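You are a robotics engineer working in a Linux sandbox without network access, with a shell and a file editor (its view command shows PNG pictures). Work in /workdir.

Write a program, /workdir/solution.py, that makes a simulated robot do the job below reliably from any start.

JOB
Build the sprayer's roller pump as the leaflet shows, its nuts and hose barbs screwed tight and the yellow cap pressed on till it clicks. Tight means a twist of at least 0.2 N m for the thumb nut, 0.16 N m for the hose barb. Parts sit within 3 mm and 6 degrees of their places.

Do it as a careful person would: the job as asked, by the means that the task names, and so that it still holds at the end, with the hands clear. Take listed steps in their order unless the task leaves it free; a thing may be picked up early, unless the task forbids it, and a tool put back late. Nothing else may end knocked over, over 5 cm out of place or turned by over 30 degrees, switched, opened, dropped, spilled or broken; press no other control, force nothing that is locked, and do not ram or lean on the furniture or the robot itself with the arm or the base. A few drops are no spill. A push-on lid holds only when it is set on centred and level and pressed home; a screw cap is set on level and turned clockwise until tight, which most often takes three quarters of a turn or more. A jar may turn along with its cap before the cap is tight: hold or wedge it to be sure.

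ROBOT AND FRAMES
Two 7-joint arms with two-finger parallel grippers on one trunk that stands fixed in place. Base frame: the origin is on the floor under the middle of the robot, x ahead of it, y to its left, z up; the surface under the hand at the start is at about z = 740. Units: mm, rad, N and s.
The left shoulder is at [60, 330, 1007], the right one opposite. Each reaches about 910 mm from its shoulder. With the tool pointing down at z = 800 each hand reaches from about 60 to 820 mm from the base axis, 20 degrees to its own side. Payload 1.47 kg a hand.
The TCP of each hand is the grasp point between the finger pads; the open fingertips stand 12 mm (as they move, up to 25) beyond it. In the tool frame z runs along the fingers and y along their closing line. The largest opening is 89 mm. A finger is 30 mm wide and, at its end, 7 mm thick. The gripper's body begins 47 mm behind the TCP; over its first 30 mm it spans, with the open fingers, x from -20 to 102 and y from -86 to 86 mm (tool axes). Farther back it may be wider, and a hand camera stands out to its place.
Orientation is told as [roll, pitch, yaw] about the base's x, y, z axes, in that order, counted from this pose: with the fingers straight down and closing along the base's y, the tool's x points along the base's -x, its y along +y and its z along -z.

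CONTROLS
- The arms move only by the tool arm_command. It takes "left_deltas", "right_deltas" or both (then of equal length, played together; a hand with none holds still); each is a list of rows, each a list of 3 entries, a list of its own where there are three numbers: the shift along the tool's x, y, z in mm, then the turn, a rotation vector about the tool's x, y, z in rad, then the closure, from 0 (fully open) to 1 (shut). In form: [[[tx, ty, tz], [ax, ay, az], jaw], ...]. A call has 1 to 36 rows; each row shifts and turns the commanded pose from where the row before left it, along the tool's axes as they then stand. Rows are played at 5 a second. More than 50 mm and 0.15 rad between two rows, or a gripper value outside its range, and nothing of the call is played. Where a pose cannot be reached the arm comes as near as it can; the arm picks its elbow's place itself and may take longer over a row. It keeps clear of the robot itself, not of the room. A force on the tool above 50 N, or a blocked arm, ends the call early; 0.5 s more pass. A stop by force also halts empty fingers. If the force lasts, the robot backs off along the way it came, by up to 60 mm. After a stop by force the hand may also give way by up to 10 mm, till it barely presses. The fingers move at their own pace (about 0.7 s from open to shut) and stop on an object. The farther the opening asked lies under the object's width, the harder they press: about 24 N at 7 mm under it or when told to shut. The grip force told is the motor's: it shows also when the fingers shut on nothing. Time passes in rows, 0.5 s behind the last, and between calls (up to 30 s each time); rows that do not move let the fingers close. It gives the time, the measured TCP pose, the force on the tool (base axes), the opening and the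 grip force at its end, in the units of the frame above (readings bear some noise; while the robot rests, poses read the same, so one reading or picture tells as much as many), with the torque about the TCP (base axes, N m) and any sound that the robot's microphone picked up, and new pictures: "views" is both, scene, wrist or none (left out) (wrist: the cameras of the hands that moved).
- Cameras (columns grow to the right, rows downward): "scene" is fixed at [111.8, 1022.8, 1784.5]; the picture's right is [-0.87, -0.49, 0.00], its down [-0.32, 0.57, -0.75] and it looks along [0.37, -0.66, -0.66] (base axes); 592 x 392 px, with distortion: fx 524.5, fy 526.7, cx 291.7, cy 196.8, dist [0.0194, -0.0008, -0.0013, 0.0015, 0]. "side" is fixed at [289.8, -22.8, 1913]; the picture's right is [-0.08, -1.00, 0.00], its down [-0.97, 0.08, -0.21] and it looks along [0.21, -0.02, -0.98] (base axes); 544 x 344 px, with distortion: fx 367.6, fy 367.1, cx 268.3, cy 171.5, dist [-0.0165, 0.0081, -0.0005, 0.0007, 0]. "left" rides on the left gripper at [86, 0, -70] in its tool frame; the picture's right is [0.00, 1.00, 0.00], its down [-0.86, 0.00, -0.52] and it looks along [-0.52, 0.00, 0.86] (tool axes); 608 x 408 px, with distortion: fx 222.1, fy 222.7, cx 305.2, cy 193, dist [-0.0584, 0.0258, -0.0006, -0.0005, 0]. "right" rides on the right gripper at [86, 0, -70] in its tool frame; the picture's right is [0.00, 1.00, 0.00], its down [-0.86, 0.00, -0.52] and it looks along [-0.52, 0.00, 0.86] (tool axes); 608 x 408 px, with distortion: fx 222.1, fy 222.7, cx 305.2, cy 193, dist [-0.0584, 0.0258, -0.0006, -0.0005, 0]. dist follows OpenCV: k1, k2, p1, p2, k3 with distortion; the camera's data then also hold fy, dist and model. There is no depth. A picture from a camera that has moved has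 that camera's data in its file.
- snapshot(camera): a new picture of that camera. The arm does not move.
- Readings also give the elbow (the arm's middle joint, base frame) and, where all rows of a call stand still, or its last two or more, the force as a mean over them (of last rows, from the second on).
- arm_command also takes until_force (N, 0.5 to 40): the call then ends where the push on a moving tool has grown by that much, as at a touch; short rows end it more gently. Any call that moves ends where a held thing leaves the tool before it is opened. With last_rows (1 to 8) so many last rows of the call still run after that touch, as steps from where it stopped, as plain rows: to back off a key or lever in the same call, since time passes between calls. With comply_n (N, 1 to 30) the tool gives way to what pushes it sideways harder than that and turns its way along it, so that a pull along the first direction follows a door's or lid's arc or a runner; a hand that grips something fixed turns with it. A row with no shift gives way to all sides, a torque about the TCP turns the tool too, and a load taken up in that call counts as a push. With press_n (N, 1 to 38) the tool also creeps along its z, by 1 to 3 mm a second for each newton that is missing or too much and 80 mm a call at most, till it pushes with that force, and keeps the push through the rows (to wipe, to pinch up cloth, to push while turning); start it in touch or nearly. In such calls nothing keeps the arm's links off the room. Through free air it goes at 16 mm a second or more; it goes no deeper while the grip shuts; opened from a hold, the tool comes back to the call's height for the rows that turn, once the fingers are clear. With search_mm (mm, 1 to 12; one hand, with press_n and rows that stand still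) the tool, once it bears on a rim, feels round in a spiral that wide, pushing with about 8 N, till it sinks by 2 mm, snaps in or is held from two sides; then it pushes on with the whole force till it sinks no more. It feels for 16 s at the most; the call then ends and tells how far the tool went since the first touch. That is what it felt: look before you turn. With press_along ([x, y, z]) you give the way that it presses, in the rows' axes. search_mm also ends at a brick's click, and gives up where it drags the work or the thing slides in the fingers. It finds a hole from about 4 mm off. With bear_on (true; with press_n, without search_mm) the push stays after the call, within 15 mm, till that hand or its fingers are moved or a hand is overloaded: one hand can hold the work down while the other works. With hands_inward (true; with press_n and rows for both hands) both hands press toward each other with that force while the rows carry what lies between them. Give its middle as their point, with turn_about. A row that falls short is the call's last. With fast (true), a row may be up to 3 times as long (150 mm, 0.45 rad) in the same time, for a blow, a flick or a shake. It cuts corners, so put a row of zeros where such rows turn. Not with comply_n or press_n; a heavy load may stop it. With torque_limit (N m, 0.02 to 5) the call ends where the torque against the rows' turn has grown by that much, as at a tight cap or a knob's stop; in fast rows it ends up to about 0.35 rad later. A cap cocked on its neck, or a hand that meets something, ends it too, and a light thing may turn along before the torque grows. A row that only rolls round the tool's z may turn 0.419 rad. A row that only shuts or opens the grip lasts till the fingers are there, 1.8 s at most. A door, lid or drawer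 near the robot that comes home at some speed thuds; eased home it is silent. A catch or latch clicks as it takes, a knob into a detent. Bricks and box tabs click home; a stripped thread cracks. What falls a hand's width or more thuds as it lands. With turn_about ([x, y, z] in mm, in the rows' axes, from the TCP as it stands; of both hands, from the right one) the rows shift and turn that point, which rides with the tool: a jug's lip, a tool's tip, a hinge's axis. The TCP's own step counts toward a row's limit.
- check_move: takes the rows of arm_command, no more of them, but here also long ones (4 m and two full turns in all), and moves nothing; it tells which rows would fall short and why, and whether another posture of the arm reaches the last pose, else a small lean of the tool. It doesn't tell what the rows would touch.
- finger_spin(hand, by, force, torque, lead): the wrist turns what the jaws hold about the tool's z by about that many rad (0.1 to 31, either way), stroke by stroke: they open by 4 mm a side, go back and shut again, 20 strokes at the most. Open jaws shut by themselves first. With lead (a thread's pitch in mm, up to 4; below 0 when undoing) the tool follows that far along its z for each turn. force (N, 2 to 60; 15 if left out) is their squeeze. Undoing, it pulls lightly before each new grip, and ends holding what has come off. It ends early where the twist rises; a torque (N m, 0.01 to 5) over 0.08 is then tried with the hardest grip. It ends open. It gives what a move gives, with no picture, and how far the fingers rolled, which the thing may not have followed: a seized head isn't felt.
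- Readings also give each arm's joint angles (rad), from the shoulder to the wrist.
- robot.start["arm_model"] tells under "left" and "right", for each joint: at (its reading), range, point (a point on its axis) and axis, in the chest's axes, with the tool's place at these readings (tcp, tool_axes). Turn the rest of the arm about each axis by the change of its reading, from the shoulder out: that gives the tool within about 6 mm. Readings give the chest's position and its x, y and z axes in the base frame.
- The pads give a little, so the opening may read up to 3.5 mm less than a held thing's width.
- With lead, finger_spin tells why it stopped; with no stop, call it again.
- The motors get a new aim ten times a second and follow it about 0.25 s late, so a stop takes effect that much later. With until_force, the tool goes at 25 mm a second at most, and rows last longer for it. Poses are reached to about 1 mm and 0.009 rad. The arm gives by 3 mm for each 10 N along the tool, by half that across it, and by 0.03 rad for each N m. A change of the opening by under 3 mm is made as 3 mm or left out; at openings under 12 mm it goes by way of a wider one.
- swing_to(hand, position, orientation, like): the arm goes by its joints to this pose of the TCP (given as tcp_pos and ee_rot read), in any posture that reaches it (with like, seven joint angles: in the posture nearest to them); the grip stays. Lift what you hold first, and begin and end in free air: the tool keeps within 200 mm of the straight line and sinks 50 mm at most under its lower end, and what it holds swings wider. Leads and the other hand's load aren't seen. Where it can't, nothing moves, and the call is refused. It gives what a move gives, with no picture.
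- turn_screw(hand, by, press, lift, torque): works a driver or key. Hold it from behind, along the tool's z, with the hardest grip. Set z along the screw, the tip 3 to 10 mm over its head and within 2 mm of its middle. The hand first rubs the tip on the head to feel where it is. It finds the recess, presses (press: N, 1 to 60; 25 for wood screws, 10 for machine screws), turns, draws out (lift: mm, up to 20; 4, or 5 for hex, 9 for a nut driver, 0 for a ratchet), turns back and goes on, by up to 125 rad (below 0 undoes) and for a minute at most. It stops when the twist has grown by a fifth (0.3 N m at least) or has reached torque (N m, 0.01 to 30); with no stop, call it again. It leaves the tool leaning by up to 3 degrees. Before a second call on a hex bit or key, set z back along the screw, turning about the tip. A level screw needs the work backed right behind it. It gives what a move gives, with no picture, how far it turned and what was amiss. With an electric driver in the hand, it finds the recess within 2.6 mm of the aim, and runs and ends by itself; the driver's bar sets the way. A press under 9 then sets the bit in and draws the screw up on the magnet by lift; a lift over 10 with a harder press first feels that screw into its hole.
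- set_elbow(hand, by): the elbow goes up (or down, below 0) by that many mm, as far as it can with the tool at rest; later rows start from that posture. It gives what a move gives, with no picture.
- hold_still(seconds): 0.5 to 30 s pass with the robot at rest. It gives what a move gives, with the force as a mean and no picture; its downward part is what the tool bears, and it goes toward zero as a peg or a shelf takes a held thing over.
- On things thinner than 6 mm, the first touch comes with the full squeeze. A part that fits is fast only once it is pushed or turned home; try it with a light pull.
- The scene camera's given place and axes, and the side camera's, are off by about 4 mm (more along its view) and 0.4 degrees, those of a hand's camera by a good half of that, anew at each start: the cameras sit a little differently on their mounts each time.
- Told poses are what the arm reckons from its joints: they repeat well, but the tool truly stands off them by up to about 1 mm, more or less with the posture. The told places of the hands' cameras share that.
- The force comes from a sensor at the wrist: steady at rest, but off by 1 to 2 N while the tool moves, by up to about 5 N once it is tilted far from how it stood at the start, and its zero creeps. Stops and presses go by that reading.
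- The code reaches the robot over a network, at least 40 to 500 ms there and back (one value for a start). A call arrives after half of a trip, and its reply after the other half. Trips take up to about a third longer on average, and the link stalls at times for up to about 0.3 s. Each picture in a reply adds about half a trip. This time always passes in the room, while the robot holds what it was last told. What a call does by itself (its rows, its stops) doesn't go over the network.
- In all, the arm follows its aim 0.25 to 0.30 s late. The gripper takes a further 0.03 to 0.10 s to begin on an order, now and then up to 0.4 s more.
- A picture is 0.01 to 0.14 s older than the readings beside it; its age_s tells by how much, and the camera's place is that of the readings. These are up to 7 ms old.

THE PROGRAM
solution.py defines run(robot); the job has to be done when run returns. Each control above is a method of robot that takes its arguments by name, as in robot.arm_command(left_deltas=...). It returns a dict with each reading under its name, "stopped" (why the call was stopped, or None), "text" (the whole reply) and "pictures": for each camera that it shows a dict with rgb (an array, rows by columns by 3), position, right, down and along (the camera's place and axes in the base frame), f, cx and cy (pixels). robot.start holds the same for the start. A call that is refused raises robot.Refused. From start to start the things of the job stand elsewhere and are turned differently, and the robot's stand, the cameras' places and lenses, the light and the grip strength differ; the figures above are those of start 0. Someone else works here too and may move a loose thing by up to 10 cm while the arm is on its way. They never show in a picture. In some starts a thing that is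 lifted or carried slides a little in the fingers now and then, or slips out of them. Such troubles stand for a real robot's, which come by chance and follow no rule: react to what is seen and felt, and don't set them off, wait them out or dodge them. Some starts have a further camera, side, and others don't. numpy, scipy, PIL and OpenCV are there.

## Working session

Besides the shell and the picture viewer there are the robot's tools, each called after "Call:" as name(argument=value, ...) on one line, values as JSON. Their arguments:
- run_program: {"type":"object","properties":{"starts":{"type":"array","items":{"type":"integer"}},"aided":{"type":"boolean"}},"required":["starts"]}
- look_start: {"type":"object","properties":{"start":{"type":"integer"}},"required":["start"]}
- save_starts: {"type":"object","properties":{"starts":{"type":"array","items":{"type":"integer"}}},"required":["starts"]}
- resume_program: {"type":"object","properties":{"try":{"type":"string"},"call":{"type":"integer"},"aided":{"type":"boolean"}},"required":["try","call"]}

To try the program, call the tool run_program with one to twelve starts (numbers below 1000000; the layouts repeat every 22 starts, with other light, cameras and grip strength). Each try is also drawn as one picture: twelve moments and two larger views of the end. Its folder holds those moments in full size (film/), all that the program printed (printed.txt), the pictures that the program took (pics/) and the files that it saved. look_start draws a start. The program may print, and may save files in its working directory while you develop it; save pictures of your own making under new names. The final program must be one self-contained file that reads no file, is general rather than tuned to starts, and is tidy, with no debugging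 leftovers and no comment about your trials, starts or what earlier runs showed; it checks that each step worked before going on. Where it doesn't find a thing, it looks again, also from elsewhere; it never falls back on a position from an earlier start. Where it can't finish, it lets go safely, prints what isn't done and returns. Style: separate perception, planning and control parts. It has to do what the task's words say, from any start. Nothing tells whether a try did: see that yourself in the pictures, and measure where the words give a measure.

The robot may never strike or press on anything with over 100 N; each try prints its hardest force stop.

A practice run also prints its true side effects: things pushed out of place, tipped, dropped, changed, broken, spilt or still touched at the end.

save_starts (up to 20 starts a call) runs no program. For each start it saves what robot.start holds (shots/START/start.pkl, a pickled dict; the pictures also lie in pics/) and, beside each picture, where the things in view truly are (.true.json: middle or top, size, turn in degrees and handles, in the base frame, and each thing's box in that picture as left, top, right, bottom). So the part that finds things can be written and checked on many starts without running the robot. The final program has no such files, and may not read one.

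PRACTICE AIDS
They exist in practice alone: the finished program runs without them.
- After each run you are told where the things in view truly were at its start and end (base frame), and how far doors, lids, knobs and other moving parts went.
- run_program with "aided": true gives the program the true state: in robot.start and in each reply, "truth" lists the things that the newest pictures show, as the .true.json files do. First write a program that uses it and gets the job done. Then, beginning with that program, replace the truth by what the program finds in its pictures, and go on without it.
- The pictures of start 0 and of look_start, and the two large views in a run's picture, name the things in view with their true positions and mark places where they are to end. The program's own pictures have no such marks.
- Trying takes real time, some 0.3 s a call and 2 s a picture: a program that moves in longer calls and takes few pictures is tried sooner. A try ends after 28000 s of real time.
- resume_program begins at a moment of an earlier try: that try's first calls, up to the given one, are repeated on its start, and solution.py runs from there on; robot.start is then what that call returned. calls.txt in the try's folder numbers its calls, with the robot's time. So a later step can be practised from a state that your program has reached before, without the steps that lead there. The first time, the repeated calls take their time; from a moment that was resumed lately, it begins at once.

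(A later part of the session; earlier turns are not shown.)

View /tmp/a.png

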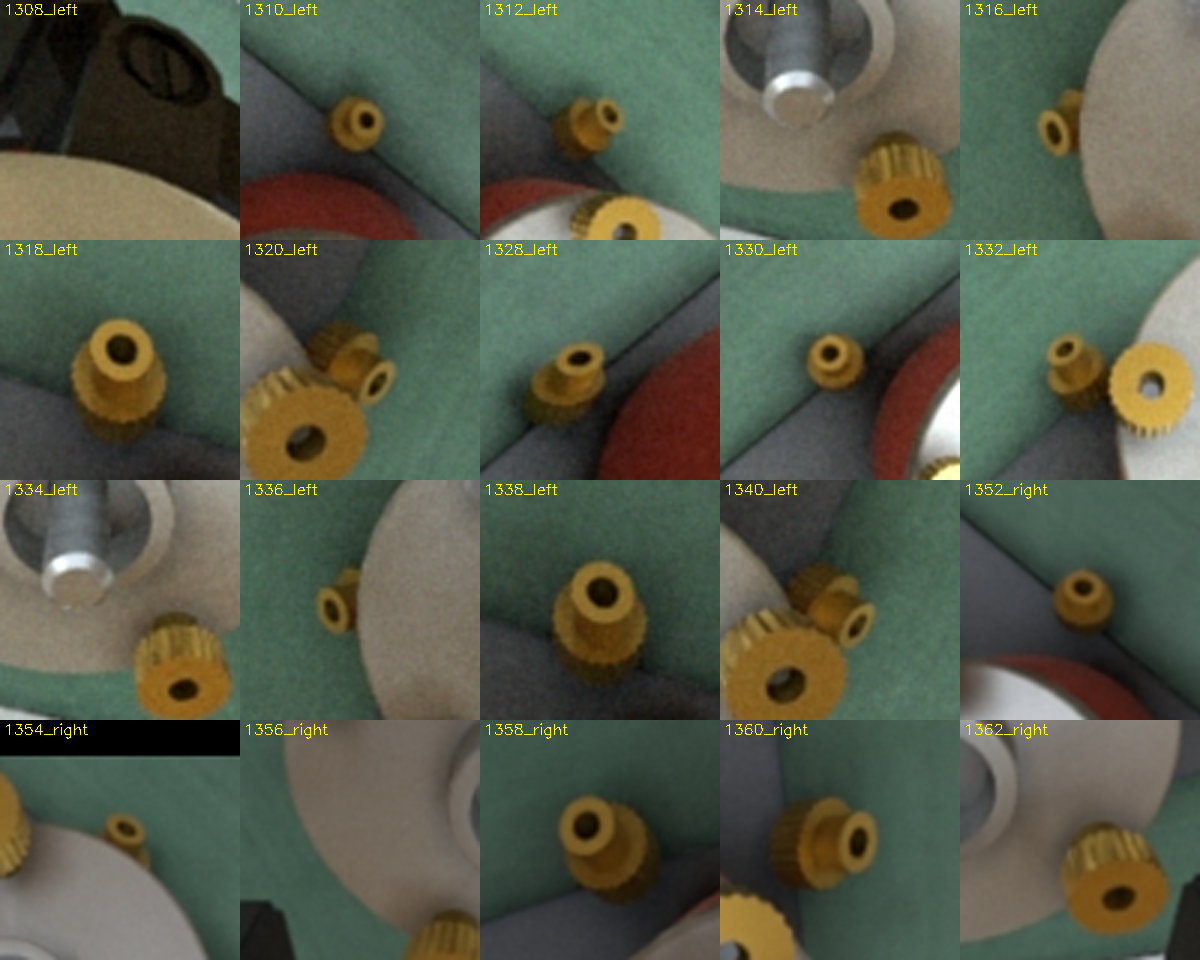

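```bash
cd /workdir && sed -n 690,1180p solution.py
```

```text
        merit = np.where((here > before) & (here >= after), np.sqrt(here) * np.exp(-(offsets / span) ** 2 / 0.72), 0)
        best = np.arange(len(pixels)), merit.argmax(axis=1)
        bend = np.minimum(before[best] - 2 * here[best] + after[best], -1e-6)
        fine = np.clip(0.25 * (before[best] - after[best]) / bend, -0.5, 0.5)
        in_shade = np.maximum(1, np.sqrt(200 / (norm(profile[:, 2:-2][best]) + 20)))
        return offsets[best[1]] + fine, np.where(merit[best] > 0, here[best] * in_shade, 0)


def in_the_way(thing, others, eye):
    """The other things that come near the line of sight to a thing."""
    middle = thing.middle
    length = norm(eye - middle)
    toward = (eye - middle) / length
    near = []
    for other in others:
        away = other.middle - middle
        miss = norm(away - toward * np.clip(away @ toward, 0, length))
        if other is not thing and miss < other.kind.shape.reach + thing.kind.shape.reach:
            near.append(other)
    return near


def outline(thing, view, others):
    """The thing's edges that the view shows, as points and tangents."""
    eye = apply(inverse(thing.pose), view.eye)
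    points, tangents = thing.kind.shape.edges(eye)
    shown = view.sees(apply(thing.pose, points))
    shown[shown] = ~thing.kind.shape.hides(points[shown], eye)
    points, tangents = apply(thing.pose, points[shown]), tangents[shown] @ thing.pose[:3, :3].T
    shown = view.sees(points, in_the_way(thing, others, view.eye))
    return points[shown], tangents[shown]


def edge_equations(thing, view, points, tangents, span):
    """How far the picture's edges lie from the thing's, and how that changes as the thing or the camera moves."""
    pixels = view.project(points)
    along = unit(view.project(points + 0.1 * tangents) - pixels)
    normals = along[:, ::-1] * [1, -1]
    misses, strengths = view.nearest_edges(pixels, normals, span)
    pull = np.column_stack([np.sum((view.project(points + 0.1 * axis) - pixels) * normals, 1) / 0.1
                            for axis in (X, Y, Z)])
    by_thing = np.hstack([pull, np.cross(points - thing.middle, pull)])
    axes = view.pose[:3, :3]
    by_camera = -np.hstack([pull @ axes, np.cross(points - view.eye, pull) @ axes])
    return misses, np.clip((strengths - 4) / 14, 0, 1), by_thing, by_camera


def resting_spread(thing, place=6.0, height=0.4):
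    """How far a thing on a level top may be off, as a 6x6 covariance of shift and turn."""
    spread = np.diag([place ** 2, place ** 2, height ** 2, 0.003 ** 2, 0.003 ** 2, 0])
    standing = abs(thing.axis[2]) > 0.99
    if not standing or thing.kind.period:
        spread[5, 5] = 0.15 ** 2
    if not standing:
        tipping = unit(np.cross(Z, thing.axis))
        spread[3:, 3:] += 0.02 ** 2 * np.outer(tipping, tipping)
        if thing.kind is ROTOR:
            spread[3:, 3:] += 0.15 ** 2 * np.outer(thing.axis, thing.axis)
    return spread + 1e-8 * np.eye(6)


def fit(things, spread, views, others=(), spans=(5, 3.5, 2.5, 1.5, 1.5), camera=None):
    """Moves the things, and the camera on its mount if one is given, until their edges lie on the pictures' edges.

    spread is the covariance of the things' shifts and turns. Returns the share of the edges that are borne out.
    """
    size = 6 * len(things) + 6
    stiffness = np.linalg.inv(block_diag(spread, np.diag(MOUNT_SPREAD ** 2)))
    moved, borne_out = np.zeros(size), 0.0
    if camera:
        moved[-6:] = np.concatenate(offset(np.eye(4), inverse(camera.told_mount) @ camera.mount))
    for span in spans:
        rows, misses, weights = [], [], []
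        for (k, thing), view in itertools.product(enumerate(things), views):
            points, tangents = outline(thing, view, [*things, *others])
            if len(points) > 3:
                zoom = max(1.0, view.lens[0, 0] / norm(thing.middle - view.eye)) if span > 2 else 1.0
                miss, weight, by_thing, by_camera = edge_equations(thing, view, points, tangents, span * zoom)
                row = np.zeros((len(points), size))
                row[:, 6 * k:6 * k + 6] = by_thing
                row[:, -6:] = by_camera * (view.camera is camera)
                rows.append(row / zoom), misses.append(miss / zoom), weights.append(weight)
        if not rows:
            return 0.0
        rows, misses, weights = np.vstack(rows), np.concatenate(misses), np.concatenate(weights)
        step = np.zeros(size)
        for _ in range(6):
            trust = weights / (1 + ((misses - rows @ step) / (0.25 * span)) ** 2)
            step = np.linalg.solve(rows.T @ (rows * trust[:, None]) + stiffness,
                                   rows.T @ (trust * misses) - stiffness @ moved)
        moved += step
        for thing, own in zip(things, step.reshape(-1, 6)):
            thing.pose = shifted(turned(thing.pose, own[3:], thing.middle), own[:3])
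        if camera:
            camera.mount = camera.mount @ frame(step[-6:-3], turn(step[-3:]))
            for view in views:
                view.remount()
        borne_out = float(np.mean(weights * (abs(misses - rows @ step) < 0.9)))
    return borne_out


def colour_share(colour, points, views, others=()):
    """For each point, the share of the views in which it shows in this colour."""
    hits, counts = np.zeros((2, *points.shape[:-1]))
    for view in views:
        places = view.places(points)
        seen = view.sees(points[0], others)[None] if others else view.clear.take(places)
        hits, counts = hits + (seen & view.mask(colour).take(places)), counts + seen
    return (hits + 0.005) / (counts + 0.01)


def likeness(spots, poses, views, others=()):
    """How well poses agree with the pictures' colours, 1 at best. A single pose may have others in front of it."""
    score = 1.0
    for colour, points, weight in spots:
        points = points @ poses[:, :3, :3].transpose(0, 2, 1) + poses[:, None, :3, 3]
        share = colour_share(colour, points, views, others)
        score = score - abs(weight) * (1 - share if weight > 0 else share ** 3).mean(axis=1)
    return score


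def wrong_ends(thing, views):
    """How strongly the views show a hole where the thing has a closed end, or none where it has one: 0 to 1."""
    wrong, weights, radius = 0.0, 0.1, max(thing.kind.bores, default=0)
    for bore, z, outward in zip(thing.kind.bores, (0, thing.kind.height), (-1, 1)):
        inner, rim = (apply(thing.pose, ring(r, z, 8)) for r in (0.5 * radius, radius + 2))
        for view in views:
            weight = max(0.0, outward * unit(view.eye - rim.mean(axis=0)) @ thing.axis - 0.3) * view.sees(rim).all()
            darkest, around = (view.image[..., 1].take(view.places(points)) for points in (inner, rim))
            hollow = darkest.min() < 0.7 * np.median(around)
            wrong, weights = wrong + weight * (hollow != (bore > 0)), weights + weight
    return wrong / weights


def missing_shields(bearing, views):
    """How strongly the views fail to show the coloured shields on a bearing's faces: 0 to 1."""
    missing, weights, (colour, radius) = 0.1, 0.1, END_FACES[BEARING]
    for (z, outward), view in itertools.product(((0, -1), (BEARING.height, 1)), views):
        rim = apply(bearing.pose, ring(radius, z, 12))
        weight = max(0.0, outward * unit(view.eye - rim.mean(axis=0)) @ bearing.axis - 0.3) * view.sees(rim).all()
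        missing, weights = missing + weight * (view.mask(colour).take(view.places(rim)).mean() < 0.4), weights + weight
    return missing / weights


def examine(thing, views, others, place=6.0):
    """Fits a resting thing to the views. Returns how well its edges, and how well its colours, are borne out."""
    edges = fit([thing], resting_spread(thing, place), views, others)
    if thing.kind in (SEAL, BEARING) and abs(thing.axis[2]) < 0.5:  # many an edge on the bench looks like such a ring
        edges -= 0.15 if thing.kind is SEAL else 0.4 * missing_shields(thing, views)
    tall = [other for other in others if other.kind.height > 50]
    return edges - 0.4 * wrong_ends(thing, views), likeness(thing.kind.spots, thing.pose[None], views, tall)[0]


def bright_disc(centre, radius, view, others):
    """The middle of a bright level disc within a few mm of a point; None if too little of its rim shows."""
    spokes = ring(1, 0, 36)
    spokes = spokes[view.sees(centre + (radius + 1) * spokes + 2 * Z, others)]
    if len(spokes) < 24:
        return None
    centres = centre + np.array([(x, y, 0) for x, y in itertools.product(np.linspace(-4.5, 4.5, 37), repeat=2)])
    inner, outer = (cv2.remap(view.image[..., 1], view.project(centres[:, None] + r * spokes).astype(np.float32), None,
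                              cv2.INTER_LINEAR) for r in (radius - 0.6, radius + 0.6))
    return centres[(inner - outer).mean(axis=1).argmax()]


def best_views(point, views, others, count=5):
    """The views that show a point from nearest and steepest."""
    around = point + np.vstack([ring(8, 0, 4), [[0, 0, 0]]])
    clear = [view for view in views if view.sees(around, others).sum() >= 4]
    return sorted(clear, key=lambda view: norm(view.eye - point) / unit(view.eye - point)[2] ** 2)[:count]


def blobs(colour, view, reach, explained=None):
    """The middles of patches of a colour that may be things of some reach.

    With a list of things that explain some of the picture, these are left out and long patches are halved.
    """
    mask = view.mask(colour).astype(np.uint8)
    for thing in explained or []:
        cv2.fillConvexPoly(mask, view.silhouette(thing.corners), 0)
    mask = cv2.morphologyEx(mask, cv2.MORPH_OPEN, np.ones((2 if explained is None else 4,) * 2, np.uint8))
    if colour == 'red':
        mask = cv2.morphologyEx(mask, cv2.MORPH_CLOSE, np.ones((31, 31), np.uint8))
    _, labels, stats, middles = cv2.connectedComponentsWithStats(mask)
    for label in 1 + np.flatnonzero(stats[1:, cv2.CC_STAT_AREA] > 15):
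        a, b, c = view.at_height(middles[label] + np.array([[0, 0], [1, 0], [0, 1]]), TABLE + 15)
        size = stats[label, cv2.CC_STAT_AREA] * norm(np.cross(b - a, c - a)) / reach ** 2
        if explained is not None and 2 < size < 8:
            pixels = np.argwhere(labels == label)[:, ::-1]
            along = (pixels - middles[label]) @ np.linalg.eigh(np.cov(pixels.T))[1][:, 1]
            yield from (pixels[side * along > 0].mean(axis=0) for side in (-1, 1))
        elif 0.15 < size < 4:
            yield middles[label]


def levels_under(point, fixtures):
    """The heights at which something may rest near a point."""
    levels = [TABLE]
    for fixture in fixtures:
        if fixture.distance(np.array([[point[0], point[1], TABLE + 1]]))[0] < 20:
            levels += [TABLE + level for level in fixture.kind.levels]
    return levels


def guess_rest(kind, rotations, level, view, pixel, views):
    """The resting thing of a kind, near a pixel's line of sight, that agrees best with the views; and its likeness."""
    poses = []
    for rotation in rotations:
        middle = rotation @ kind.spots[0][1].mean(axis=0)
        lift = level - (kind.shape.corners @ rotation[2]).min()
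        poses.append(frame(view.at_height(pixel, lift + middle[2]) - middle, rotation))
    poses = np.array(poses)
    for stage, step in enumerate(np.geomspace(max(6, kind.shape.reach / 5), 1.5, 3 + int(kind.shape.reach / 50))):
        poses = np.repeat(poses, 9, axis=0)
        poses[:, :2, 3] += np.tile(list(itertools.product((-step, 0, step), repeat=2)), (len(poses) // 9, 1))
        scores = likeness(kind.spots, poses, views)
        poses = poses[np.argsort(-scores)[:max(60 >> stage, 8)]]
    return Thing(kind, poses[0]), float(scores.max())


def overlap(thing, others):
    """The greatest share of a thing that lies inside one of the others."""
    inner = apply(thing.pose, thing.kind.spots[0][1])
    return max((np.mean(other.distance(inner) < -1.5) for other in others), default=0.0)


def apart(thing, others):
    return overlap(thing, others) <= 0.1


def borne(thing, others):
    """Whether the table or another thing lies right under the thing's lowest points."""
    corners = thing.corners
    lowest = corners[corners[:, 2] < corners[:, 2].min() + 1]
    return lowest[0, 2] < TABLE + 2 or any(other.distance(lowest.mean(axis=0)) < 3 for other in others)


def anywhere(point):
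    return 230 < point[0] < 1000 and abs(point[1]) < 900


def recognise(kinds, view, pixel, views, others):
    """The resting thing of one of the kinds that best explains the views near a pixel's line of sight; its score."""
    levels = levels_under(view.at_height(pixel, TABLE + 20), others)
    guesses = [guess_rest(kind, rotations, level, view, pixel, views[:4])
               for kind in kinds for rotations in kind.rests() for level in levels]
    guesses = [(thing, score) for thing, score in guesses if borne(thing, others) and apart(thing, others)]
    least = max([0.5] + [score for _, score in guesses]) - 0.3
    scores = {thing: examine(thing, views, others) for thing, score in guesses if score > least}
    if not scores:
        return None, 0.0

    def merit(thing):
        return scores[thing][0] + scores[thing][1] / 2

    best = max(scores, key=merit)
    if scores[best][0] < 0.6 and sum(scores[best]) > DOUBTFUL:
        scores.update({thing: examine(thing, views, others) for thing in best.slid() if apart(thing, others)})
        best = max(scores, key=merit)
    return best, sum(scores[best])


def detect(kinds, views, known, trust=anywhere, enough=1):
    """Finds resting things of some kinds that share a colour. Returns them with their scores, the surest first.

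    trust tells for a point how much a find there counts, from 0 to 1.
    If the patches of that colour do not yield enough, it goes on to what is left of them, for things may touch.
    """
    colour, reach = kinds[0].colour, max(kind.shape.reach for kind in kinds)
    found, sure = [], []
    for leftovers in (False, True):
        explained = [thing for thing in known + sure if thing.kind.colour == colour] if leftovers else None
        seeds = [(view, pixel) for view in views if len(sure) < enough
                 for pixel in blobs(colour, view, reach, explained)]
        tried = []
        for view, pixel in sorted(seeds, key=lambda seed: seed[0].rays(seed[1])[2]):
            spot, others = view.at_height(pixel, TABLE + 20), known + sure
            if len(sure) == enough or not trust(spot) or sum(norm(spot - other) < 0.5 * reach for other in tried) > 1:
                continue
            if any(other.hides(spot[None] - 10 * unit(view.eye - spot), view.eye)[0]
                   for other in others if other.kind.colour == colour or other.kind.height > 30):
                continue
            tried.append(spot)
            witnesses = best_views(spot, views, known) or [view]
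            thing, score = recognise(kinds, view, pixel, witnesses, others)
            score *= trust(thing.middle) if thing else 0
            if score > DOUBTFUL:
                found.append((score if len(witnesses) > 1 else min(score, LIKELY), thing))
                sure += [thing] * int(found[-1][0] > SURE)
    distinct = []
    for score, thing in sorted(found, key=lambda pair: -pair[0]):
        if apart(thing, [other for _, other in distinct]):
            distinct.append((score, thing))
    return distinct


def perched_pose(kind, pump, views, others, random):
    """The pose over the pump, at any tilt, that agrees best with the views' colours: a narrowing random search."""
    zone = (-70, -105, FACE - 10), (70, 105, FACE + 55)
    middles, turns = random.uniform(*zone, (12000, 3)), Rotation.from_rotvec(np.zeros((12000, 3)))
    for step in (8, 8, 6, 4, 3, 2, 1.4, 1, 0):
        poses = np.tile(np.eye(4), (len(middles), 1, 1))
        poses[:, :3, :3], poses[:, :3, 3] = turns.as_matrix(), middles - turns.apply(kind.shape.middle)
        scores = likeness(SPOTS_ON_PUMP.get(kind, kind.spots), pump.pose @ poses, views)
        scores -= kind.two_ended & (poses[:, 2, 2] < 0)
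        for other in (other for other in others if other.kind.colour == kind.colour):
            scores -= other.distance(apply(pump.pose, middles)) < 5
        best = np.repeat(np.argsort(-scores)[:50], 80)
        middles = np.clip(middles[best] + random.normal(0, step / 2, (len(best), 3)), *zone)
        turns = Rotation.from_rotvec(random.normal(0, step / 10, (len(best), 3))) * turns[best]
    return pump.pose @ poses[best[0]]


def find_perched(kind, places, pump, views, others):
    """The thing that best explains the views if it rests on top of the pump or at one of the places; its score."""
    random, scores = np.random.default_rng(), {}

    def weigh(pose, spin):
        thing = Thing(kind, turned(pose, spin, apply(pose, kind.shape.middle)))
        edges = [fit([thing], np.diag([3, 3, 3, 0.2, 0.2, 0.2]) ** 2, views, others) for _ in range(2)][-1]
        colours = likeness(SPOTS_ON_PUMP.get(kind, kind.spots), thing.pose[None], views)[0]
        scores[thing] = edges - 0.4 * wrong_ends(thing, views) + colours / 2 - 2 * overlap(thing, others)

    guess = perched_pose(kind, pump, views, others, random)
    for spin in np.array([0 * X, 2 * X, X, -X, Y, -Y]) * np.pi / 2:
        weigh(guess, guess[:3, :3] @ spin)
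    level = [frame([*apply(guess, kind.shape.middle)[:2], pump.pose[2, 3] + FACE + z]) for z in (0, PLATE_THICKNESS)]
    for place, spin in itertools.product(places + level, np.unique(kind.period * np.arange(3) / 3)):
        weigh(place, spin * Z)
    for _ in range(15):
        weigh(max(scores, key=scores.get).pose, random.normal(0, 0.25, 3))
    best = max(scores, key=scores.get)
    return best.base_down(), scores[best]


class Bench:
    """The table top as far as the views show it, with the leaflet and whatever else stands about on it."""

    PITCH, CORNER = 5.0, np.array([150.0, -950.0, TABLE])

    def __init__(self, views):
        self.cells = self.grid(190, 400) + self.CORNER
        bare = np.any([view.mask('table').take(view.places(self.cells)) for view in views], axis=0)
        labels, _ = ndimage.label(ndimage.binary_opening(bare, iterations=2))
        top = self.cells[labels == 1 + np.bincount(labels.ravel(), minlength=2)[1:].argmax()]
        self.top = Prism(cv2.convexHull(top[:, :2].astype(np.float32))[:, 0], -1e4, 1e4)
        self.covered = ~bare & (self.top.distance(self.cells) < 0)

    def grid(self, *counts):
        return np.moveaxis(np.indices((*counts, 1)), 0, -1)[:, :, 0] * self.PITCH

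    def holds(self, points, margin=10):
        return self.top.distance(np.asarray(points)) < -margin

    def leaflet(self):
        """The leaflet is known by its foot edge, with covered table behind it and bare table before and beside it."""
        half, finds = LEAFLET_WIDTH / 2 - self.PITCH, []
        for yaw in np.radians(np.arange(-45, 46)):
            local = (self.grid(101, 101) - [50 * self.PITCH, 50 * self.PITCH, 0]) @ turn(Z * yaw)
            under = box(0, 40, -half, half, -1, 1).distance(local) < 0
            around = (box(-25, 40, -half - 25, half + 25, -1, 1).distance(local) < 0) & ~under
            scores = cv2.filter2D(self.covered.astype(np.float32), -1, under / under.sum() - around / around.sum())
            finds.append((scores.max(), yaw, self.cells.reshape(-1, 3)[scores.argmax()]))
        score, yaw, place = max(finds, key=lambda find: find[0])
        return [Thing(TENT, frame(place - 2 * heading(yaw), turn(Z * yaw)) @ LEAFLET_STANDING)] * int(score > 0.6)

    def clutter(self, known):
        """Columns over the wider patches of covered table that no known thing explains."""
        unexplained = self.covered.copy()
        for thing in known:
            shadow = Prism(cv2.convexHull(thing.corners[:, :2].astype(np.float32))[:, 0], -1e4, 1e4)
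            unexplained[unexplained] = shadow.distance(self.cells[unexplained]) > (90 if thing.kind is TENT else 15)
        labels, count = ndimage.label(ndimage.binary_opening(unexplained, np.ones((9, 9))))
        plans = [cv2.convexHull(self.cells[labels == 1 + k, :2].astype(np.float32))[:, 0] for k in range(count)]
        return [Thing(Kind('clutter', 1, Shape([Prism(plan, 0, 200)]), 'pale'), frame(TABLE * Z)) for plan in plans]


class World:
    """What is known of the bench: the pump, the parts in it, the loose parts, and the things to keep clear of."""

    def __init__(self, pump):
        self.pump, self.bench = pump, None
        self.fixtures, self.clutter, self.seated, self.loose, self.doubtful = [], [], [], [], []

    @property
    def things(self):
        return [self.pump, *self.seated, *self.fixtures, *self.loose]

    @property
    def rotor(self):
        return next(thing for thing in self.seated if thing.kind is ROTOR)

    def besides(self, *things):
        return [other for other in self.things if other not in things]

    def lacking(self, kind):
        return kind.count - sum(thing.kind is kind for thing in self.things)

    def trust(self, point):
        """How much a find at a point counts: nothing off the table or in the leaflet, less amid unknown things."""
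        in_leaflet = any(other.distance(point) < 3 for other in self.fixtures if other.kind is TENT)
        if in_leaflet or not self.bench.holds(point):
            return 0.0
        return 0.8 if any(patch.distance(point) < 20 for patch in self.clutter) else 1.0

    def add_found(self, kinds, views, into):
        """Looks for things of some kinds in the views and adds as many as are lacking."""
        for _, group in itertools.groupby(kinds, key=lambda kind: kind.colour):
            group = [kind for kind in group if self.lacking(kind)]
            if group:
                for score, thing in detect(group, views, self.things, self.trust, sum(map(self.lacking, group))):
                    (into if score > LIKELY and self.lacking(thing.kind) else self.doubtful).append(thing)

    def add_perched(self, kind, places, views):
        """Looks for a part that has come to rest on top of the pump or sticks at one of the places. Returns success."""
        close = best_views(apply(self.pump.pose, (SHAFT_TOP + 5) * Z), views, [], 8)
        thing, score = find_perched(kind, places, self.pump, close, self.things)
        self.loose += [thing] * int(score > PERCHED)
        return score > PERCHED

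    def perched(self, kind):
        return [thing for thing in self.loose if thing.kind is kind and thing.middle[2] > TABLE + FACE - 15]

    def map_bench(self, views):
        """Finds everything on the bench that is not yet in the pump."""
        self.bench = Bench(views)
        self.fixtures, self.clutter, self.loose, self.doubtful = self.bench.leaflet(), [], [], []
        self.add_found((ROLLER_RACK, ROTOR_BLOCK), views, self.fixtures)
        self.add_found(LARGE_PARTS, views, self.loose)
        self.clutter = self.bench.clutter(self.things)
        self.add_found(SMALL_PARTS, views, self.loose)
        self.fixtures += self.bench.clutter(self.things)

    def confirm(self, thing, views):
        """Fits a loose part to close views, tipped over if that suits them better. Returns whether it is there."""
        others = self.besides(thing)
        edges = examine(thing, views, others, 3.0)[0]
        for rival in list(thing.other_rests()) if thing.kind.bores else []:
            if (more := examine(rival, views, others)[0]) > edges + 0.1:
                thing.pose, edges = rival.pose, more
        points = apply(thing.pose, thing.kind.spots[0][1])
        bare = np.concatenate([view.mask('table').take(view.places(points[view.sees(points)])) for view in views])
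        return edges > 0.4 and len(bare) > len(points) / 4 and bare.mean() < 0.2

    def end_face_share(self, thing, views):
        """How much of a sunken part's end face shows in its colour; what is hidden counts half."""
        colour, radius = END_FACES[thing.kind]
        points = apply(thing.pose, ring(radius, thing.kind.height, 24))
        return colour_share(colour, points[None], views, self.besides(thing)).mean()

    def locate_rollers(self, views):
        """Finds where each seated roller stands in its slot."""
        offsets = {thing: [] for thing in self.seated if thing.kind is ROLLER}
        for view in views:
            self.locate_pump([view])
            for roller, seen in offsets.items():
                top = bright_disc(apply(roller.pose, ROLLER.height * Z), 8.2, view, [self.pump, self.rotor])
                seen += [] if top is None else [top - self.rotor.middle]
        for roller, seen in offsets.items():
            if seen:
                roller.pose[:2, 3] = (self.rotor.middle + np.median(seen, axis=0))[:2]

    def calibrate(self, views):
        """Finds how a camera sits on its mount, from its views of the bare pump body from all sides."""
        for _ in range(5):
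            self.pump.pose[2, 3] = TABLE
            fit([self.pump], resting_spread(self.pump, height=0.05), views, spans=(12, 9, 7, 5, 3.5, 2.5, 1.5, 1.5),
                camera=views[0].camera)

    def locate_pump(self, views, others=()):
        """Fits the pump and the parts in it to the views, as one piece but for the rotor's turn and a little play."""
        things = [self.pump] + [thing for thing in self.seated if thing.kind in (ROTOR, PLATE)]
        spread = np.kron(np.ones((len(things),) * 2), np.diag([2.0, 2.0, 1.5, 0, 0, 0]) ** 2)
        play = {PUMP: (0.01, 0.002), ROTOR: (0.15, 0.1), PLATE: (0.3, 0.01)}
        spread += block_diag(*[np.diag([shift, shift, 0.05, 0.001, 0.001, spin]) ** 2
                               for shift, spin in (play[thing.kind] for thing in things)])
        before = self.pump.pose
        borne_out = fit(things, spread, views, [*self.besides(*things), *others], spans=(3, 2.5, 1.5, 1.5))
        for thing in self.seated:
            if thing not in things:
                thing.pose = self.pump.pose @ inverse(before) @ thing.pose
        return borne_out


# ======================================================================================================================
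# Planning
# ======================================================================================================================

FACINGS = np.arange(24) * np.pi / 12
HALF_FINGER = 15.3
```

```bash
cd /workdir && sed -n 1176,1694p solution.py
```

```text
# ======================================================================================================================

FACINGS = np.arange(24) * np.pi / 12
HALF_FINGER = 15.3


@dataclass(frozen=True)
class Grip:
    """The stretch of a part that the fingers take: its width, its ends, and how far along it the tips go."""
    width: float
    low: float
    high: float
    depth: float
    on_shoulder: bool = False


GRIPS = {ROTOR: Grip(15, 61.6, 111, 31, True), ROLLER: Grip(19, 0, 44, 14), PLATE: Grip(47.2, 8, 24, 14, True),
         NUT: Grip(25.4, 11, 23, 11), SEAL: Grip(34.6, 0, 8, 6.5), BEARING: Grip(35, 0, 11, 8),
         BARB: Grip(18.8, 24.6, 52, 24, True), CAP: Grip(24.4, 0, 21.5, 13.5)}


@dataclass(frozen=True)
class Thread:
    """How far a part advances in one turn, and the twist (N m) that makes it tight."""
    lead: float
    tight: float


THREADS = {NUT: Thread(1.25, 0.2), BARB: Thread(2.0, 0.16)}


@dataclass(frozen=True)
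class Seat:
    """A part's place in the pump, with heights over the pump's base.

    The part's base is at height when seated, at entry when it begins to go in, and at release when the fingers have
    brought it in as far as a push can. rim is the height of what surrounds a part that sinks in.
    """
    kind: Kind
    index: int
    height: float
    entry: float
    release: float
    rim: float = 0.0

    @property
    def top(self):
        """Where fingertips come to rest on the seated part or its rim."""
        return max(self.height + self.kind.height, self.rim)

    @property
    def press_opening(self):
        """The opening with which the fingers press on the part: astride the shaft where that comes through it."""
        return 19 if self.kind in (PLATE, SEAL, BEARING) else 0

    def pose(self, world, height=None):
        """The pose of the seated part, or of the part over its seat with its base at some height."""
        pump = world.pump.pose
        if self.kind is ROLLER:
            rotor = world.rotor.pose
            slot = heading(azimuth(rotor[:3, 0]) + 2 * np.pi * self.index / SLOTS)
            widest = BORE_RADIUS - GRIPS[ROLLER].width / 2 + slot @ pump[:3, :2] @ BORE_CENTRE
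            place = rotor[:3, 3] + slot * min((SLOT_RADIUS - 0.5 + widest) / 2, SLOT_RADIUS + 0.4)
        else:
            place = apply(pump, {NUT: STUDS, BARB: PORTS}.get(self.kind, np.zeros((1, 3)))[self.index])
        return frame([*place[:2], pump[2, 3] + (height or self.height)], turn(Z * azimuth(pump[:3, 0])))


POCKET, POCKET_RIM = FACE + POCKET_FLOOR, FACE + BOSS_TOP

# The leaflet's steps, in its order.
SEATS = [Seat(kind, index, *heights) for kind, *heights in (
    (ROTOR, FLOOR - STUB, FACE - STUB, FLOOR - STUB),
    (ROLLER, FLOOR, FACE, FLOOR + GRIPS[ROLLER].depth + 2.5, FACE),
    (PLATE, FACE, SHAFT_TOP, FACE),
    (NUT, FACE + PLATE_THICKNESS, STUD_TOP, STUD_TOP - 7),
    (SEAL, POCKET, SHAFT_TOP, POCKET_RIM, POCKET_RIM),
    (BEARING, POCKET + SEAL.height, SHAFT_TOP, POCKET_RIM - 2, POCKET_RIM),
    (BARB, PORT_TOP - THREAD_LENGTH, PORT_TOP, PORT_TOP - 5.5),
    (CAP, SHAFT_TOP - 16, SHAFT_TOP, SHAFT_TOP - 15)) for index in range(kind.count)]


@dataclass
class Grasp:
    """A way to take a part: the tool's pose, the part's width once held, its span as it lies, the opening for it."""
    tool: np.ndarray
    width: float
    span: float
    opening: float = 0.0
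    cost: float = 0.0

    @property
    def neat(self):
        return self.span == self.width

    @property
    def way_up(self):
        """The way back from the grasp for each mm of height: straight up, or along the pads where these lie askew."""
        closing = self.tool[:3, 1] * self.neat
        return (Z - closing * closing[2]) / (1 - closing[2] ** 2)


@dataclass
class Plan:
    """One hand takes a part and lets go of it with the tool at release: in a seat, or else on the table."""
    hand: str
    thing: Thing
    grasp: Grasp
    release: np.ndarray
    cost: float
    seat: Seat = None

    @property
    def goal(self):
        """The part's pose when it is let go."""
        return self.release @ inverse(self.grasp.tool) @ self.thing.pose


def tool_pose(position, facing, lean=0.0):
    """The tool pointing down with its camera toward facing; a lean above 0 raises the camera."""
    return frame(position, turn(Z * (facing + np.pi)) @ turn(Y * lean) @ TOOL_DOWN)


def upright(tool, position):
    """The tool at a position, turned the shortest way to point straight down."""
    return frame(position, turn_onto(tool[:3, 2], -Z) @ tool[:3, :3])


def nearest_to(points, thing, within):
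    near = points[norm(points - thing.middle) < thing.kind.shape.reach + within]
    return float(thing.distance(near).min()) if len(near) else within


def room(tool, opening, obstacles, load=None, balls=None, enough=25.0):
    """How much nearer the gripper, its load and the arm could safely come to the table or an obstacle."""
    fingers, rest = (apply(tool, points) for points in gripper_skin(round(opening)))
    groups = [(fingers, 1.0), (rest, 5.0)]
    groups += [] if load is None else [(apply(tool, load), 1.0)]
    groups += [] if balls is None else [(balls, 60.0)]
    least = min([enough, rest[:, 2].min() - TABLE - 6] + ([] if balls is None else [balls[:, 2].min() - TABLE - 70]))
    for obstacle in obstacles:
        if norm(obstacle.middle - tool[:3, 3]) < obstacle.kind.shape.reach + 420:
            least = min(least, *(nearest_to(points, obstacle, enough + gap) - gap for points, gap in groups))
    return least


def room_from_above(tool, opening, obstacles, balls):
    """The room that there is on the way straight down to a pose."""
    least = room(tool, opening, obstacles, balls=balls)
    for rise in (15, 35):
        if least > 0:
            least = min(least, room(shifted(tool, rise * Z), opening, obstacles))
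    return least


def crowding(least_room):
    return 6 / (least_room + 1.5)


def side_grasp(thing, facing, lean, aside=0.0):
    """The fingers close across the part's axis, which lies so far aside from their middle."""
    grip, tool = GRIPS[thing.kind], tool_pose((0, 0, 0), facing, lean)
    along, across = tool[:3, 2] @ thing.axis, norm(np.cross(tool[:3, 2], thing.axis))
    place = grip.high - grip.depth if along < 0 else grip.low + grip.depth
    if grip.on_shoulder:
        back = HALF_FINGER * across if along < 0 else HALF_FINGER * (1 + along) / max(across, 0.1)
        place = max(grip.high - grip.depth, grip.low + 1 + back)
    lying = abs(thing.axis[2]) < 0.5
    if lying and along < 0:
        place = max(place, (grip.low + 1.5) * grip.on_shoulder + 1 + HALF_FINGER * across - 5 * along)
    elif lying and thing.kind.two_ended:
        place = min(place, grip.high + 5 - HALF_FINGER * across - 5 * along)
    tip = apply(thing.pose, place * Z) + 5 * lying * tool[:3, 2]
    short = max(0.0, thing.corners[:, 2].min() + 1.5 + HALF_FINGER * abs(np.sin(lean)) - tip[2])
    if lean and not lying:
        slide = np.clip(short / np.sin(lean), -10.0, 10.0)
        tip, short = tip + slide * tool[:3, 0], short - slide * np.sin(lean)
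    tool[:3, 3] = tip + short * Z - fingertip(grip.width) * tool[:3, 2] + aside * tool[:3, 0]
    return Grasp(tool, grip.width, grip.width, cost=2 * abs(lean) + abs(aside) / 9) if place < grip.high + 4 else None


def neat_grasps(thing):
    """Grasps that hold a part in a known way."""
    tilt, toward = tilt_of(thing.pose), azimuth(thing.axis)
    if np.sin(tilt) < 0.07:
        leans = np.radians((0, 12, 24, 33, 42) if tilt < 1 else (-34, -30, 0, 24, 42, 57))
        found = [side_grasp(thing, facing, lean) for facing in FACINGS for lean in leans]
    elif tilt < 0.7:
        found = [side_grasp(thing, toward + flip, sign * tilt + more)
                 for flip, sign in ((np.pi, 1), (0, -1)) for more in (0, 0.3, 0.6)]
    else:
        found = [side_grasp(thing, toward + flip, lean)
                 for flip in (0, np.pi) for lean in np.radians((-34, -30, -25, 0, 15, 30, 42))]
    return [grasp for grasp in found if grasp]


def rough_grasp(thing, tool, share):
    """The fingers close across a lying part or on its ends, and the part swivels into line between them.

    share, from -1 to 1, tells how far off its middle they take the part.
    """
    slant, half = abs(tool[:3, 1] @ thing.axis), thing.kind.height / 2
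    width, aside, slack = (GRIPS[thing.kind].width, 0, 0) if slant < 0.7 else (thing.kind.height, 10 * share, 3.5)
    spot = apply(thing.pose, (half + share * (half + 4)) * Z) + aside * np.cross(thing.axis, Z)
    tool = frame(spot + (4 - fingertip(width)) * tool[:3, 2], tool[:3, :3])
    if abs(tool[2, 0]) > 0.4:
        short = thing.corners[:, 2].min() + 0.5 - apply(tool, gripper_skin(round(width))[0])[:, 2].min()
        tool = tool @ frame(X * np.clip(max(short, 0) / tool[2, 0], -9, 9))
    skin = apply(inverse(tool) @ thing.pose, thing.kind.skin)
    between = skin[abs(skin[:, 0]) < HALF_FINGER + 2.5, 1]
    if 0.7 < slant < 0.95 or not len(between):
        return None
    tool = tool @ frame(Y * (between.min() + between.max()) / 2)
    span = np.ptp(between)
    low = min(apply(tool, gripper_skin(round(gap))[0])[:, 2].min() for gap in (width, span + 7))
    sunk = max(0.0, thing.corners[:, 2].min() + 1.2 - low)
    tool = shifted(tool, sunk * Z)
    core = apply(inverse(tool) @ thing.pose, np.outer(np.arange(thing.kind.height), Z))
    held = np.sum((abs(core[:, 0]) < HALF_FINGER) & (core[:, 2] < fingertip(width) + slack))
    cost = 2 + 2 * np.arccos(-tool[2, 2]) + 3 * min(slant, 1 - slant) + abs(core[:, 0].mean()) / 15 + 8 / (held + 1)
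    return Grasp(tool, width, span, cost=cost + abs(aside) / 10) if sunk < 3 and held > 6 else None


def awkward_grasps(thing):
    """More grasps, for a part that lies in a narrow place or far off. They only serve to move it."""
    if abs(thing.axis[2]) > 0.5:
        tipping = frame(rotation=turn_onto(np.sign(thing.axis[2]) * Z, thing.axis))
        erect = Thing(thing.kind, inverse(tipping) @ thing.pose)
        slants = [(0, -9), (0, 9), (0.3, -9), (0.3, 9), (0.5, 0), (0.75, 0), (0.88, 0), (1, 0)]
        slants += [(1.13, 0), (1.3, 0)] if abs(thing.axis[2]) < 0.99 else []
        found = [side_grasp(erect, facing, *slant) for facing in np.append(FACINGS, FACINGS + np.pi / 24)
                 for slant in slants]
        found = [replace(grasp, tool=tipping @ grasp.tool) for grasp in found if grasp]
    else:
        tools = [tool_pose((0, 0, 0), azimuth(thing.axis) + facing, lean) @ frame(rotation=turn(X * roll))
                 for facing in FACINGS for lean in (-0.3, 0, 0.3, 0.55, 0.8, 1) for roll in (-0.33, 0, 0.33)]
        found = [rough_grasp(thing, tool, share) for tool in tools for share in np.linspace(-1, 1, 5)]
    return [grasp for grasp in found if grasp]


def set_down(thing, grasp, righted):
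    """The pose in which a part is let go, over the origin; None if the tool would lean too far for it.

    A righted part is turned from leaning or lying to standing, or from upside down to lying.
    """
    pointing, change = grasp.tool[:3, 2], np.eye(3)
    if righted and (not grasp.neat or abs(grasp.tool[:3, 1] @ thing.axis) > 0.5):
        return None
    if righted and thing.axis[2] < -0.7:
        change = turn_onto(thing.axis, -unit(pointing * [1, 1, 0] + 1e-6 * X))
    elif righted:
        change = turn_onto(thing.axis, -Z if thing.kind.two_ended and pointing @ thing.axis > 0 else Z)
    pose = frame(rotation=change) @ shifted(thing.pose, -thing.middle)
    pose[2, 3] += TABLE - apply(pose, thing.kind.shape.corners)[:, 2].min()
    tool = pose @ inverse(thing.pose) @ grasp.tool
    fingers, rest = (apply(tool, points)[:, 2].min() - TABLE for points in gripper_skin(round(grasp.width)))
    drop = max(0.0, 1 - fingers, 5 - rest)
    may_topple = abs(pose[2, 2]) > 0.99 and thing.kind.height > 15
    fine = tool[2, 2] < -0.4 and tool[2, 0] > -0.58 and drop < (3 if may_topple else 11)
    return shifted(pose, drop * Z) if fine else None


class Planner:
    """Chooses hands, grasps, places and ways."""

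    def __init__(self, world, arms):
        self.world, self.arms = world, arms
        self.shunned = []

    def shun(self, plan):
        """Makes other plans preferred to one that has failed."""
        self.shunned += [(plan.hand, plan.grasp.tool), (plan.hand, plan.release)]

    def nearest_hand(self, point):
        return min(self.arms, key=lambda hand: norm(point - self.arms[hand].shoulder))

    def reachable(self, hand, tools, rise):
        """For tool poses: the postures, which of them serve with room above, and what they cost."""
        tools = np.array(tools)
        angles, fine = self.arms[hand].solve(np.concatenate([tools, frame(rise * Z) @ tools]))
        angles, fine = angles[:len(tools)], fine.reshape(2, -1).all(axis=0)
        strain = 2 * np.maximum(0, 1 - angles[:, 3]) + 2 * np.maximum(0, 0.3 - angles[:, 5])
        for tried in (tool for other, tool in self.shunned if other == hand):
            strain += 1.5 * ((norm(tools[:, :3, 3] - tried[:3, 3]) < 25) & (tools[:, :3, 0] @ tried[:3, 0] > 0.9))
        return angles, fine, strain + 0.15 * abs(angles[:, 6]) + 0.2 * abs(angles[:, 4])

    def free_grasps(self, hand, thing, grasps):
        """Those of the grasps that the hand can make, the best first."""
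        if not grasps:
            return
        angles, fine, strain = self.reachable(hand, [grasp.tool for grasp in grasps], 40)
        costs = strain + [grasp.cost for grasp in grasps]
        obstacles, waiting = self.world.besides(thing), []
        for k in sorted(np.flatnonzero(fine), key=lambda k: costs[k]):
            while waiting and waiting[0].cost < costs[k] + crowding(25):
                yield waiting.pop(0)
            grasp, balls = grasps[k], self.arms[hand].balls(angles[k])[0]
            for gap, extra in ((7, 0), (3.5, 0.8)):
                opening = min(grasp.span + 2 * gap, 88)
                least = room_from_above(grasp.tool, opening, obstacles, balls)
                if least > 0:
                    waiting.append(replace(grasp, opening=opening, cost=costs[k] + extra + crowding(least)))
                if least > 4:
                    break
            waiting.sort(key=lambda free: free.cost)
        yield from waiting

    def best_release(self, hand, thing, grasp, goals, costs, gap, rise, gone=()):
        """The best of the tool poses that bring the part to one of the goals: cost and index, or None."""
        tools = np.array(goals) @ inverse(thing.pose) @ grasp.tool
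        angles, fine, strain = self.reachable(hand, tools, rise)
        costs = strain + costs + 0.1 * abs(angles[:, 6] - self.arms[hand].solve(grasp.tool)[0][0, 6])
        obstacles, best = self.world.besides(thing, *gone), None
        for k in sorted(np.flatnonzero(fine), key=lambda k: costs[k])[:60]:
            if best and best[0] < costs[k] + crowding(8):
                break
            balls = self.arms[hand].balls(angles[k])[0]
            least = room_from_above(shifted(tools[k], 3 * Z), grasp.width + 2 * gap, obstacles, balls)
            if least > 0 and (not best or costs[k] + crowding(least) < best[0]):
                best = costs[k] + crowding(least), k, tools[k]
        return best

    def seat_release(self, hand, thing, grasp, seat):
        period = thing.kind.period if thing.kind is not BARB else 0
        spins = np.arange(0, 2 * np.pi - 0.01, period) if period else FACINGS
        goals = [turned(seat.pose(self.world, seat.release), Z * spin) for spin in spins]
        rise = seat.entry - seat.release + 10
        return self.best_release(hand, thing, grasp, goals, 0, 3.5, rise, self.world.perched(seat.kind))

    def serves(self, hand, seat):
        """Whether the hand could put a part into the seat."""
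        thing = Thing(seat.kind, seat.pose(self.world))
        facing = azimuth(thing.middle - self.arms[hand].shoulder)
        return self.seat_release(hand, thing, side_grasp(thing, facing, 0), seat) is not None

    def into_seat(self, hand, thing, seats):
        """A plan that takes the part along its axis and puts it straight into one of the seats."""
        grasps = [grasp for grasp in neat_grasps(thing) if grasp.tool[:3, 2] @ thing.axis < -0.995]
        for grasp in itertools.islice(self.free_grasps(hand, thing, grasps), 5):
            for seat in seats:
                best = self.seat_release(hand, thing, grasp, seat)
                if best:
                    return Plan(hand, thing, grasp, best[2], grasp.cost + best[0], seat)
        return None

    def free_spots(self, thing, hands):
        """Places on the table, clear of everything else, that one of the hands reaches with ease; the nearest first."""
        spots = np.array([(x, y, TABLE) for x in range(320, 720, 35) for y in range(-520, 700, 35)])
        spots = spots[self.world.bench.holds(spots, 70)]
        away = np.array([norm((spots - self.arms[hand].shoulder)[:, :2]) for hand in hands])
        spots = spots[((away > 360) & (away < 640)).any(axis=0)]
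        gaps = np.min([other.distance(spots + 10 * Z) for other in self.world.besides(thing)], axis=0)
        gaps -= thing.kind.shape.reach
        detours = norm(spots - thing.middle) + 0.5 * norm(spots - self.world.pump.middle)
        costs = detours / 300 + 30 / (gaps.clip(1) + 5)
        order = [k for k in np.argsort(costs) if gaps[k] > 20]
        return spots[order], costs[order]

    def table_releases(self, hand, thing, grasp, takers, righted):
        """Plans that set a grasped part down within the takers' reach; if it will not stand there, each turned anew."""
        spots, costs = self.free_spots(thing, takers)
        near = np.flatnonzero(norm((spots - self.arms[hand].shoulder)[:, :2]) < 680)[:30:3]
        pose = set_down(thing, grasp, righted)
        if pose is None or not len(near):
            return
        goals = [frame(spots[k] * [1, 1, 0], turn(Z * yaw)) @ pose for k in near for yaw in FACINGS]
        extra = np.repeat(costs[near], len(FACINGS))
        for _ in range(1 if abs(pose[2, 2]) > 0.99 else 12):
            best = self.best_release(hand, thing, grasp, goals, extra, 6, 60)
            if not best:
                break
            yield Plan(hand, thing, grasp, best[2], grasp.cost + best[0] + 3)
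            extra[best[1] % len(FACINGS)::len(FACINGS)] += 5

    def onto_table(self, hand, thing, grasps, takers, righted):
        """Plans that take a part with one of the grasps and set it down within the takers' reach."""
        grasps = [grasp for grasp in grasps if set_down(thing, grasp, righted) is not None]
        for grasp in itertools.islice(self.free_grasps(hand, thing, grasps), 6):
            yield from self.table_releases(hand, thing, grasp, takers, righted)

    def put_away(self, hand, thing, grasp):
        """A plan that sets a held part down anywhere, or None."""
        plans = (self.table_releases(hand, thing, grasp, [hand], righted) for righted in (True, False))
        return next(itertools.chain.from_iterable(plans), None)

    def plan(self, things, seats, last_hand):
        """The next move that brings one of the parts nearer to one of the seats, or None."""
        hands = sorted(self.arms, key=lambda hand: hand != last_hand)
        served = {hand: list(itertools.islice((seat for seat in seats if self.serves(hand, seat)), 2))
                  for hand in hands}
        takers = [hand for hand in hands if served[hand]]
        for hand in hands:
            nearest = sorted(things, key=lambda thing: norm(thing.middle - self.arms[hand].shoulder))
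            plans = (self.into_seat(hand, thing, served[hand]) for thing in nearest if served[hand])
            if plan := next((plan for plan in plans if plan), None):
                return plan
        for grasps_of, thing in itertools.product((neat_grasps, awkward_grasps), things if takers else []):
            if plan := self.bring_nearer(thing, grasps_of(thing), hands, takers):
                return plan
        for thing in things if takers else []:
            if plan := self.clear_around(thing, hands):
                return plan
        return None

    def clear_around(self, thing, hands):
        """A plan that takes the nearest loose neighbour away from a part."""
        gaps = {other: other.distance(thing.middle) for other in self.world.loose if other is not thing}
        for other in sorted((other for other in gaps if gaps[other] < 90), key=gaps.get):
            if plan := self.bring_nearer(other, neat_grasps(other) + awkward_grasps(other), hands, hands):
                return plan
        return None

    def bring_nearer(self, thing, grasps, hands, takers):
        """A plan that stands the part within the takers' reach, or else leaves it where it can be righted."""
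        for righted in (True, False):
            fetchers = takers if righted and thing.axis[2] > -0.7 else hands
            plans = [next((plan for plan in self.onto_table(hand, thing, grasps, fetchers, righted)
                           if self.leads_on(plan, takers)), None) for hand in hands]
            if any(plans):
                return min(filter(None, plans), key=lambda plan: plan.cost)
        return None

    def leads_on(self, plan, takers):
        """Whether the plan leaves the part standing, or where it can be righted."""
        thing, pose = plan.thing, plan.thing.pose
        thing.rest_at(plan.goal)
        further = (plan for hand in self.arms
                   for plan in itertools.islice(self.onto_table(hand, thing, neat_grasps(thing), takers, True), 2))
        possible = thing.axis[2] > 0.99 or any(self.leads_on(plan, takers) for plan in further)
        thing.pose = pose
        return possible

    def roller_push(self, roller):
        """The hand and tool pose that set an edge of the shut fingertips across the outer half of a roller's top."""
        outward = unit((roller.middle - self.world.rotor.middle) * [1, 1, 0])
        edge = apply(roller.pose, ROLLER.height * Z) + 4.5 * outward
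        tools = [turned(tool_pose(edge - 7 * outward + fingertip(0) * Z, azimuth(outward) + side * np.pi / 2),
                        0.1 * np.cross(Z, outward), edge) for side in (-1, 1)]
        return self.easiest(tools)

    def rake(self, thing):
        """The hand and tool pose over a part that lies among the studs, and the drag that takes it out between two."""
        pump = self.world.pump.pose
        bearing = azimuth(thing.middle - pump[:3, 3])
        gate = frame(pump[:3, 3], turn(Z * (bearing - wrap(bearing - azimuth(pump[:3, 0]), np.pi / 2))))
        out, aside, _ = apply(inverse(gate), thing.middle)
        over = apply(gate, [max(out, 36), np.clip(aside, -10, 10), SHAFT_TOP + fingertip(0)])
        tools = [tool_pose(over, azimuth(gate[:3, 1]) + flip) for flip in (0, np.pi)]
        return *self.easiest(tools), gate[:3, :3] @ [max(61 - out, 5), -aside, 0]

    def easiest(self, tools):
        """The hand and the one of the tool poses that need the least strain."""
        choices = []
        for hand in self.arms:
            _, fine, strain = self.reachable(hand, tools, 60)
            choices += [(cost, hand, tool) for cost, tool in zip(strain + 10 * ~fine, tools)]
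        return min(choices, key=lambda choice: choice[0])[1:]

    def lookout(self, hand, thing, preferred=None):
        """A tool pose from which the hand's camera has the clearest view of a thing; the preferred one if it serves."""
        arm, others = self.arms[hand], self.world.besides(thing)
        points = apply(thing.pose, thing.kind.spots[0][1])
        bearing = azimuth(thing.middle - arm.shoulder)
        choices = [] if preferred is None else [preferred]
        choices += [tool_pose(thing.middle + height * Z, bearing + facing, lean)
                    for height in (110, 160) for facing in sorted(wrap(FACINGS[::2]), key=abs) for lean in (0, 0.6)]
        best = -np.inf, None
        for tool in map(arm.within_reach, choices):
            eye = apply(tool, CAMERA_IN_TOOL)
            hidden = np.any([other.hides(points, eye) for other in others], axis=0).mean()
            in_sight = unit(thing.middle - eye) @ tool[:3, :3] @ CAMERA_SIGHT > 0.88
            merit = in_sight - hidden + min(0.0, room(tool, 50, [thing, *others]))
            if merit > 0.8:
                return tool
            best = max(best, (merit, tool), key=lambda pair: pair[0])
        return best[1]

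    def way(self, hand, start, angles, goal, opening, load):
        """Poses to pass through, straight up from the start first and straight down to the goal last."""
        arm, obstacles = self.arms[hand], self.world.things
        skin = np.vstack([gripper_skin(round(opening))[0]] + ([] if load is None else [load]))
        best = -np.inf, None
        for pull, floor in itertools.product((0, 130), TABLE + np.array([65, 90, 120, 155, 200])):
            ends = [arm.within_reach(shifted(pose, max(0, floor - apply(pose, skin)[:, 2].min()) * Z))
                    for pose in (start, goal)]
            postures = list(arm.solve(ends)[0])
            if ends[0][2, 3] < start[2, 3] + 1:
                ends[0], postures[0] = start, angles
            if pull:
                middle = arm.forward(np.mean(postures, axis=0)[None])[0][0]
                ends.insert(1, shifted(middle, pull * unit((arm.shoulder - middle[:3, 3]) * [1, 1, 0])))
                posture, fine = arm.solve(ends[1])
                if not fine[0]:
                    continue
                postures.insert(1, posture[0])
            path = np.vstack([np.linspace(a, b, 4 + int(12 * abs(b - a)[:4].max() + 3 * abs(b - a)[4:].max()))
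                              for a, b in zip(postures, postures[1:])])
            tools = arm.forward(path)[0]
            rooms = [min(room(tool, opening, obstacles, load, balls), apply(tool, skin)[:, 2].min() - TABLE - 10)
                     for tool, balls in zip(tools, arm.balls(path))]
            merit = min(rooms) - min(22, rooms[0] - 2, rooms[-1] - 2) if min(rooms) > 8 else min(rooms) - 22
            if merit >= 0:
                return ends
            best = max(best, (merit, ends), key=lambda pair: pair[0])
        return best[1]


# ======================================================================================================================
# Control
# ======================================================================================================================

SIDES = {'left': 1, 'right': -1}
WIDEST = 89.0
SQUEEZE = 8.0
CREEP = 3.2
GIVE = 0.6
WRIST_END = 2.75
STILL = (np.zeros(3), np.zeros(3))
```

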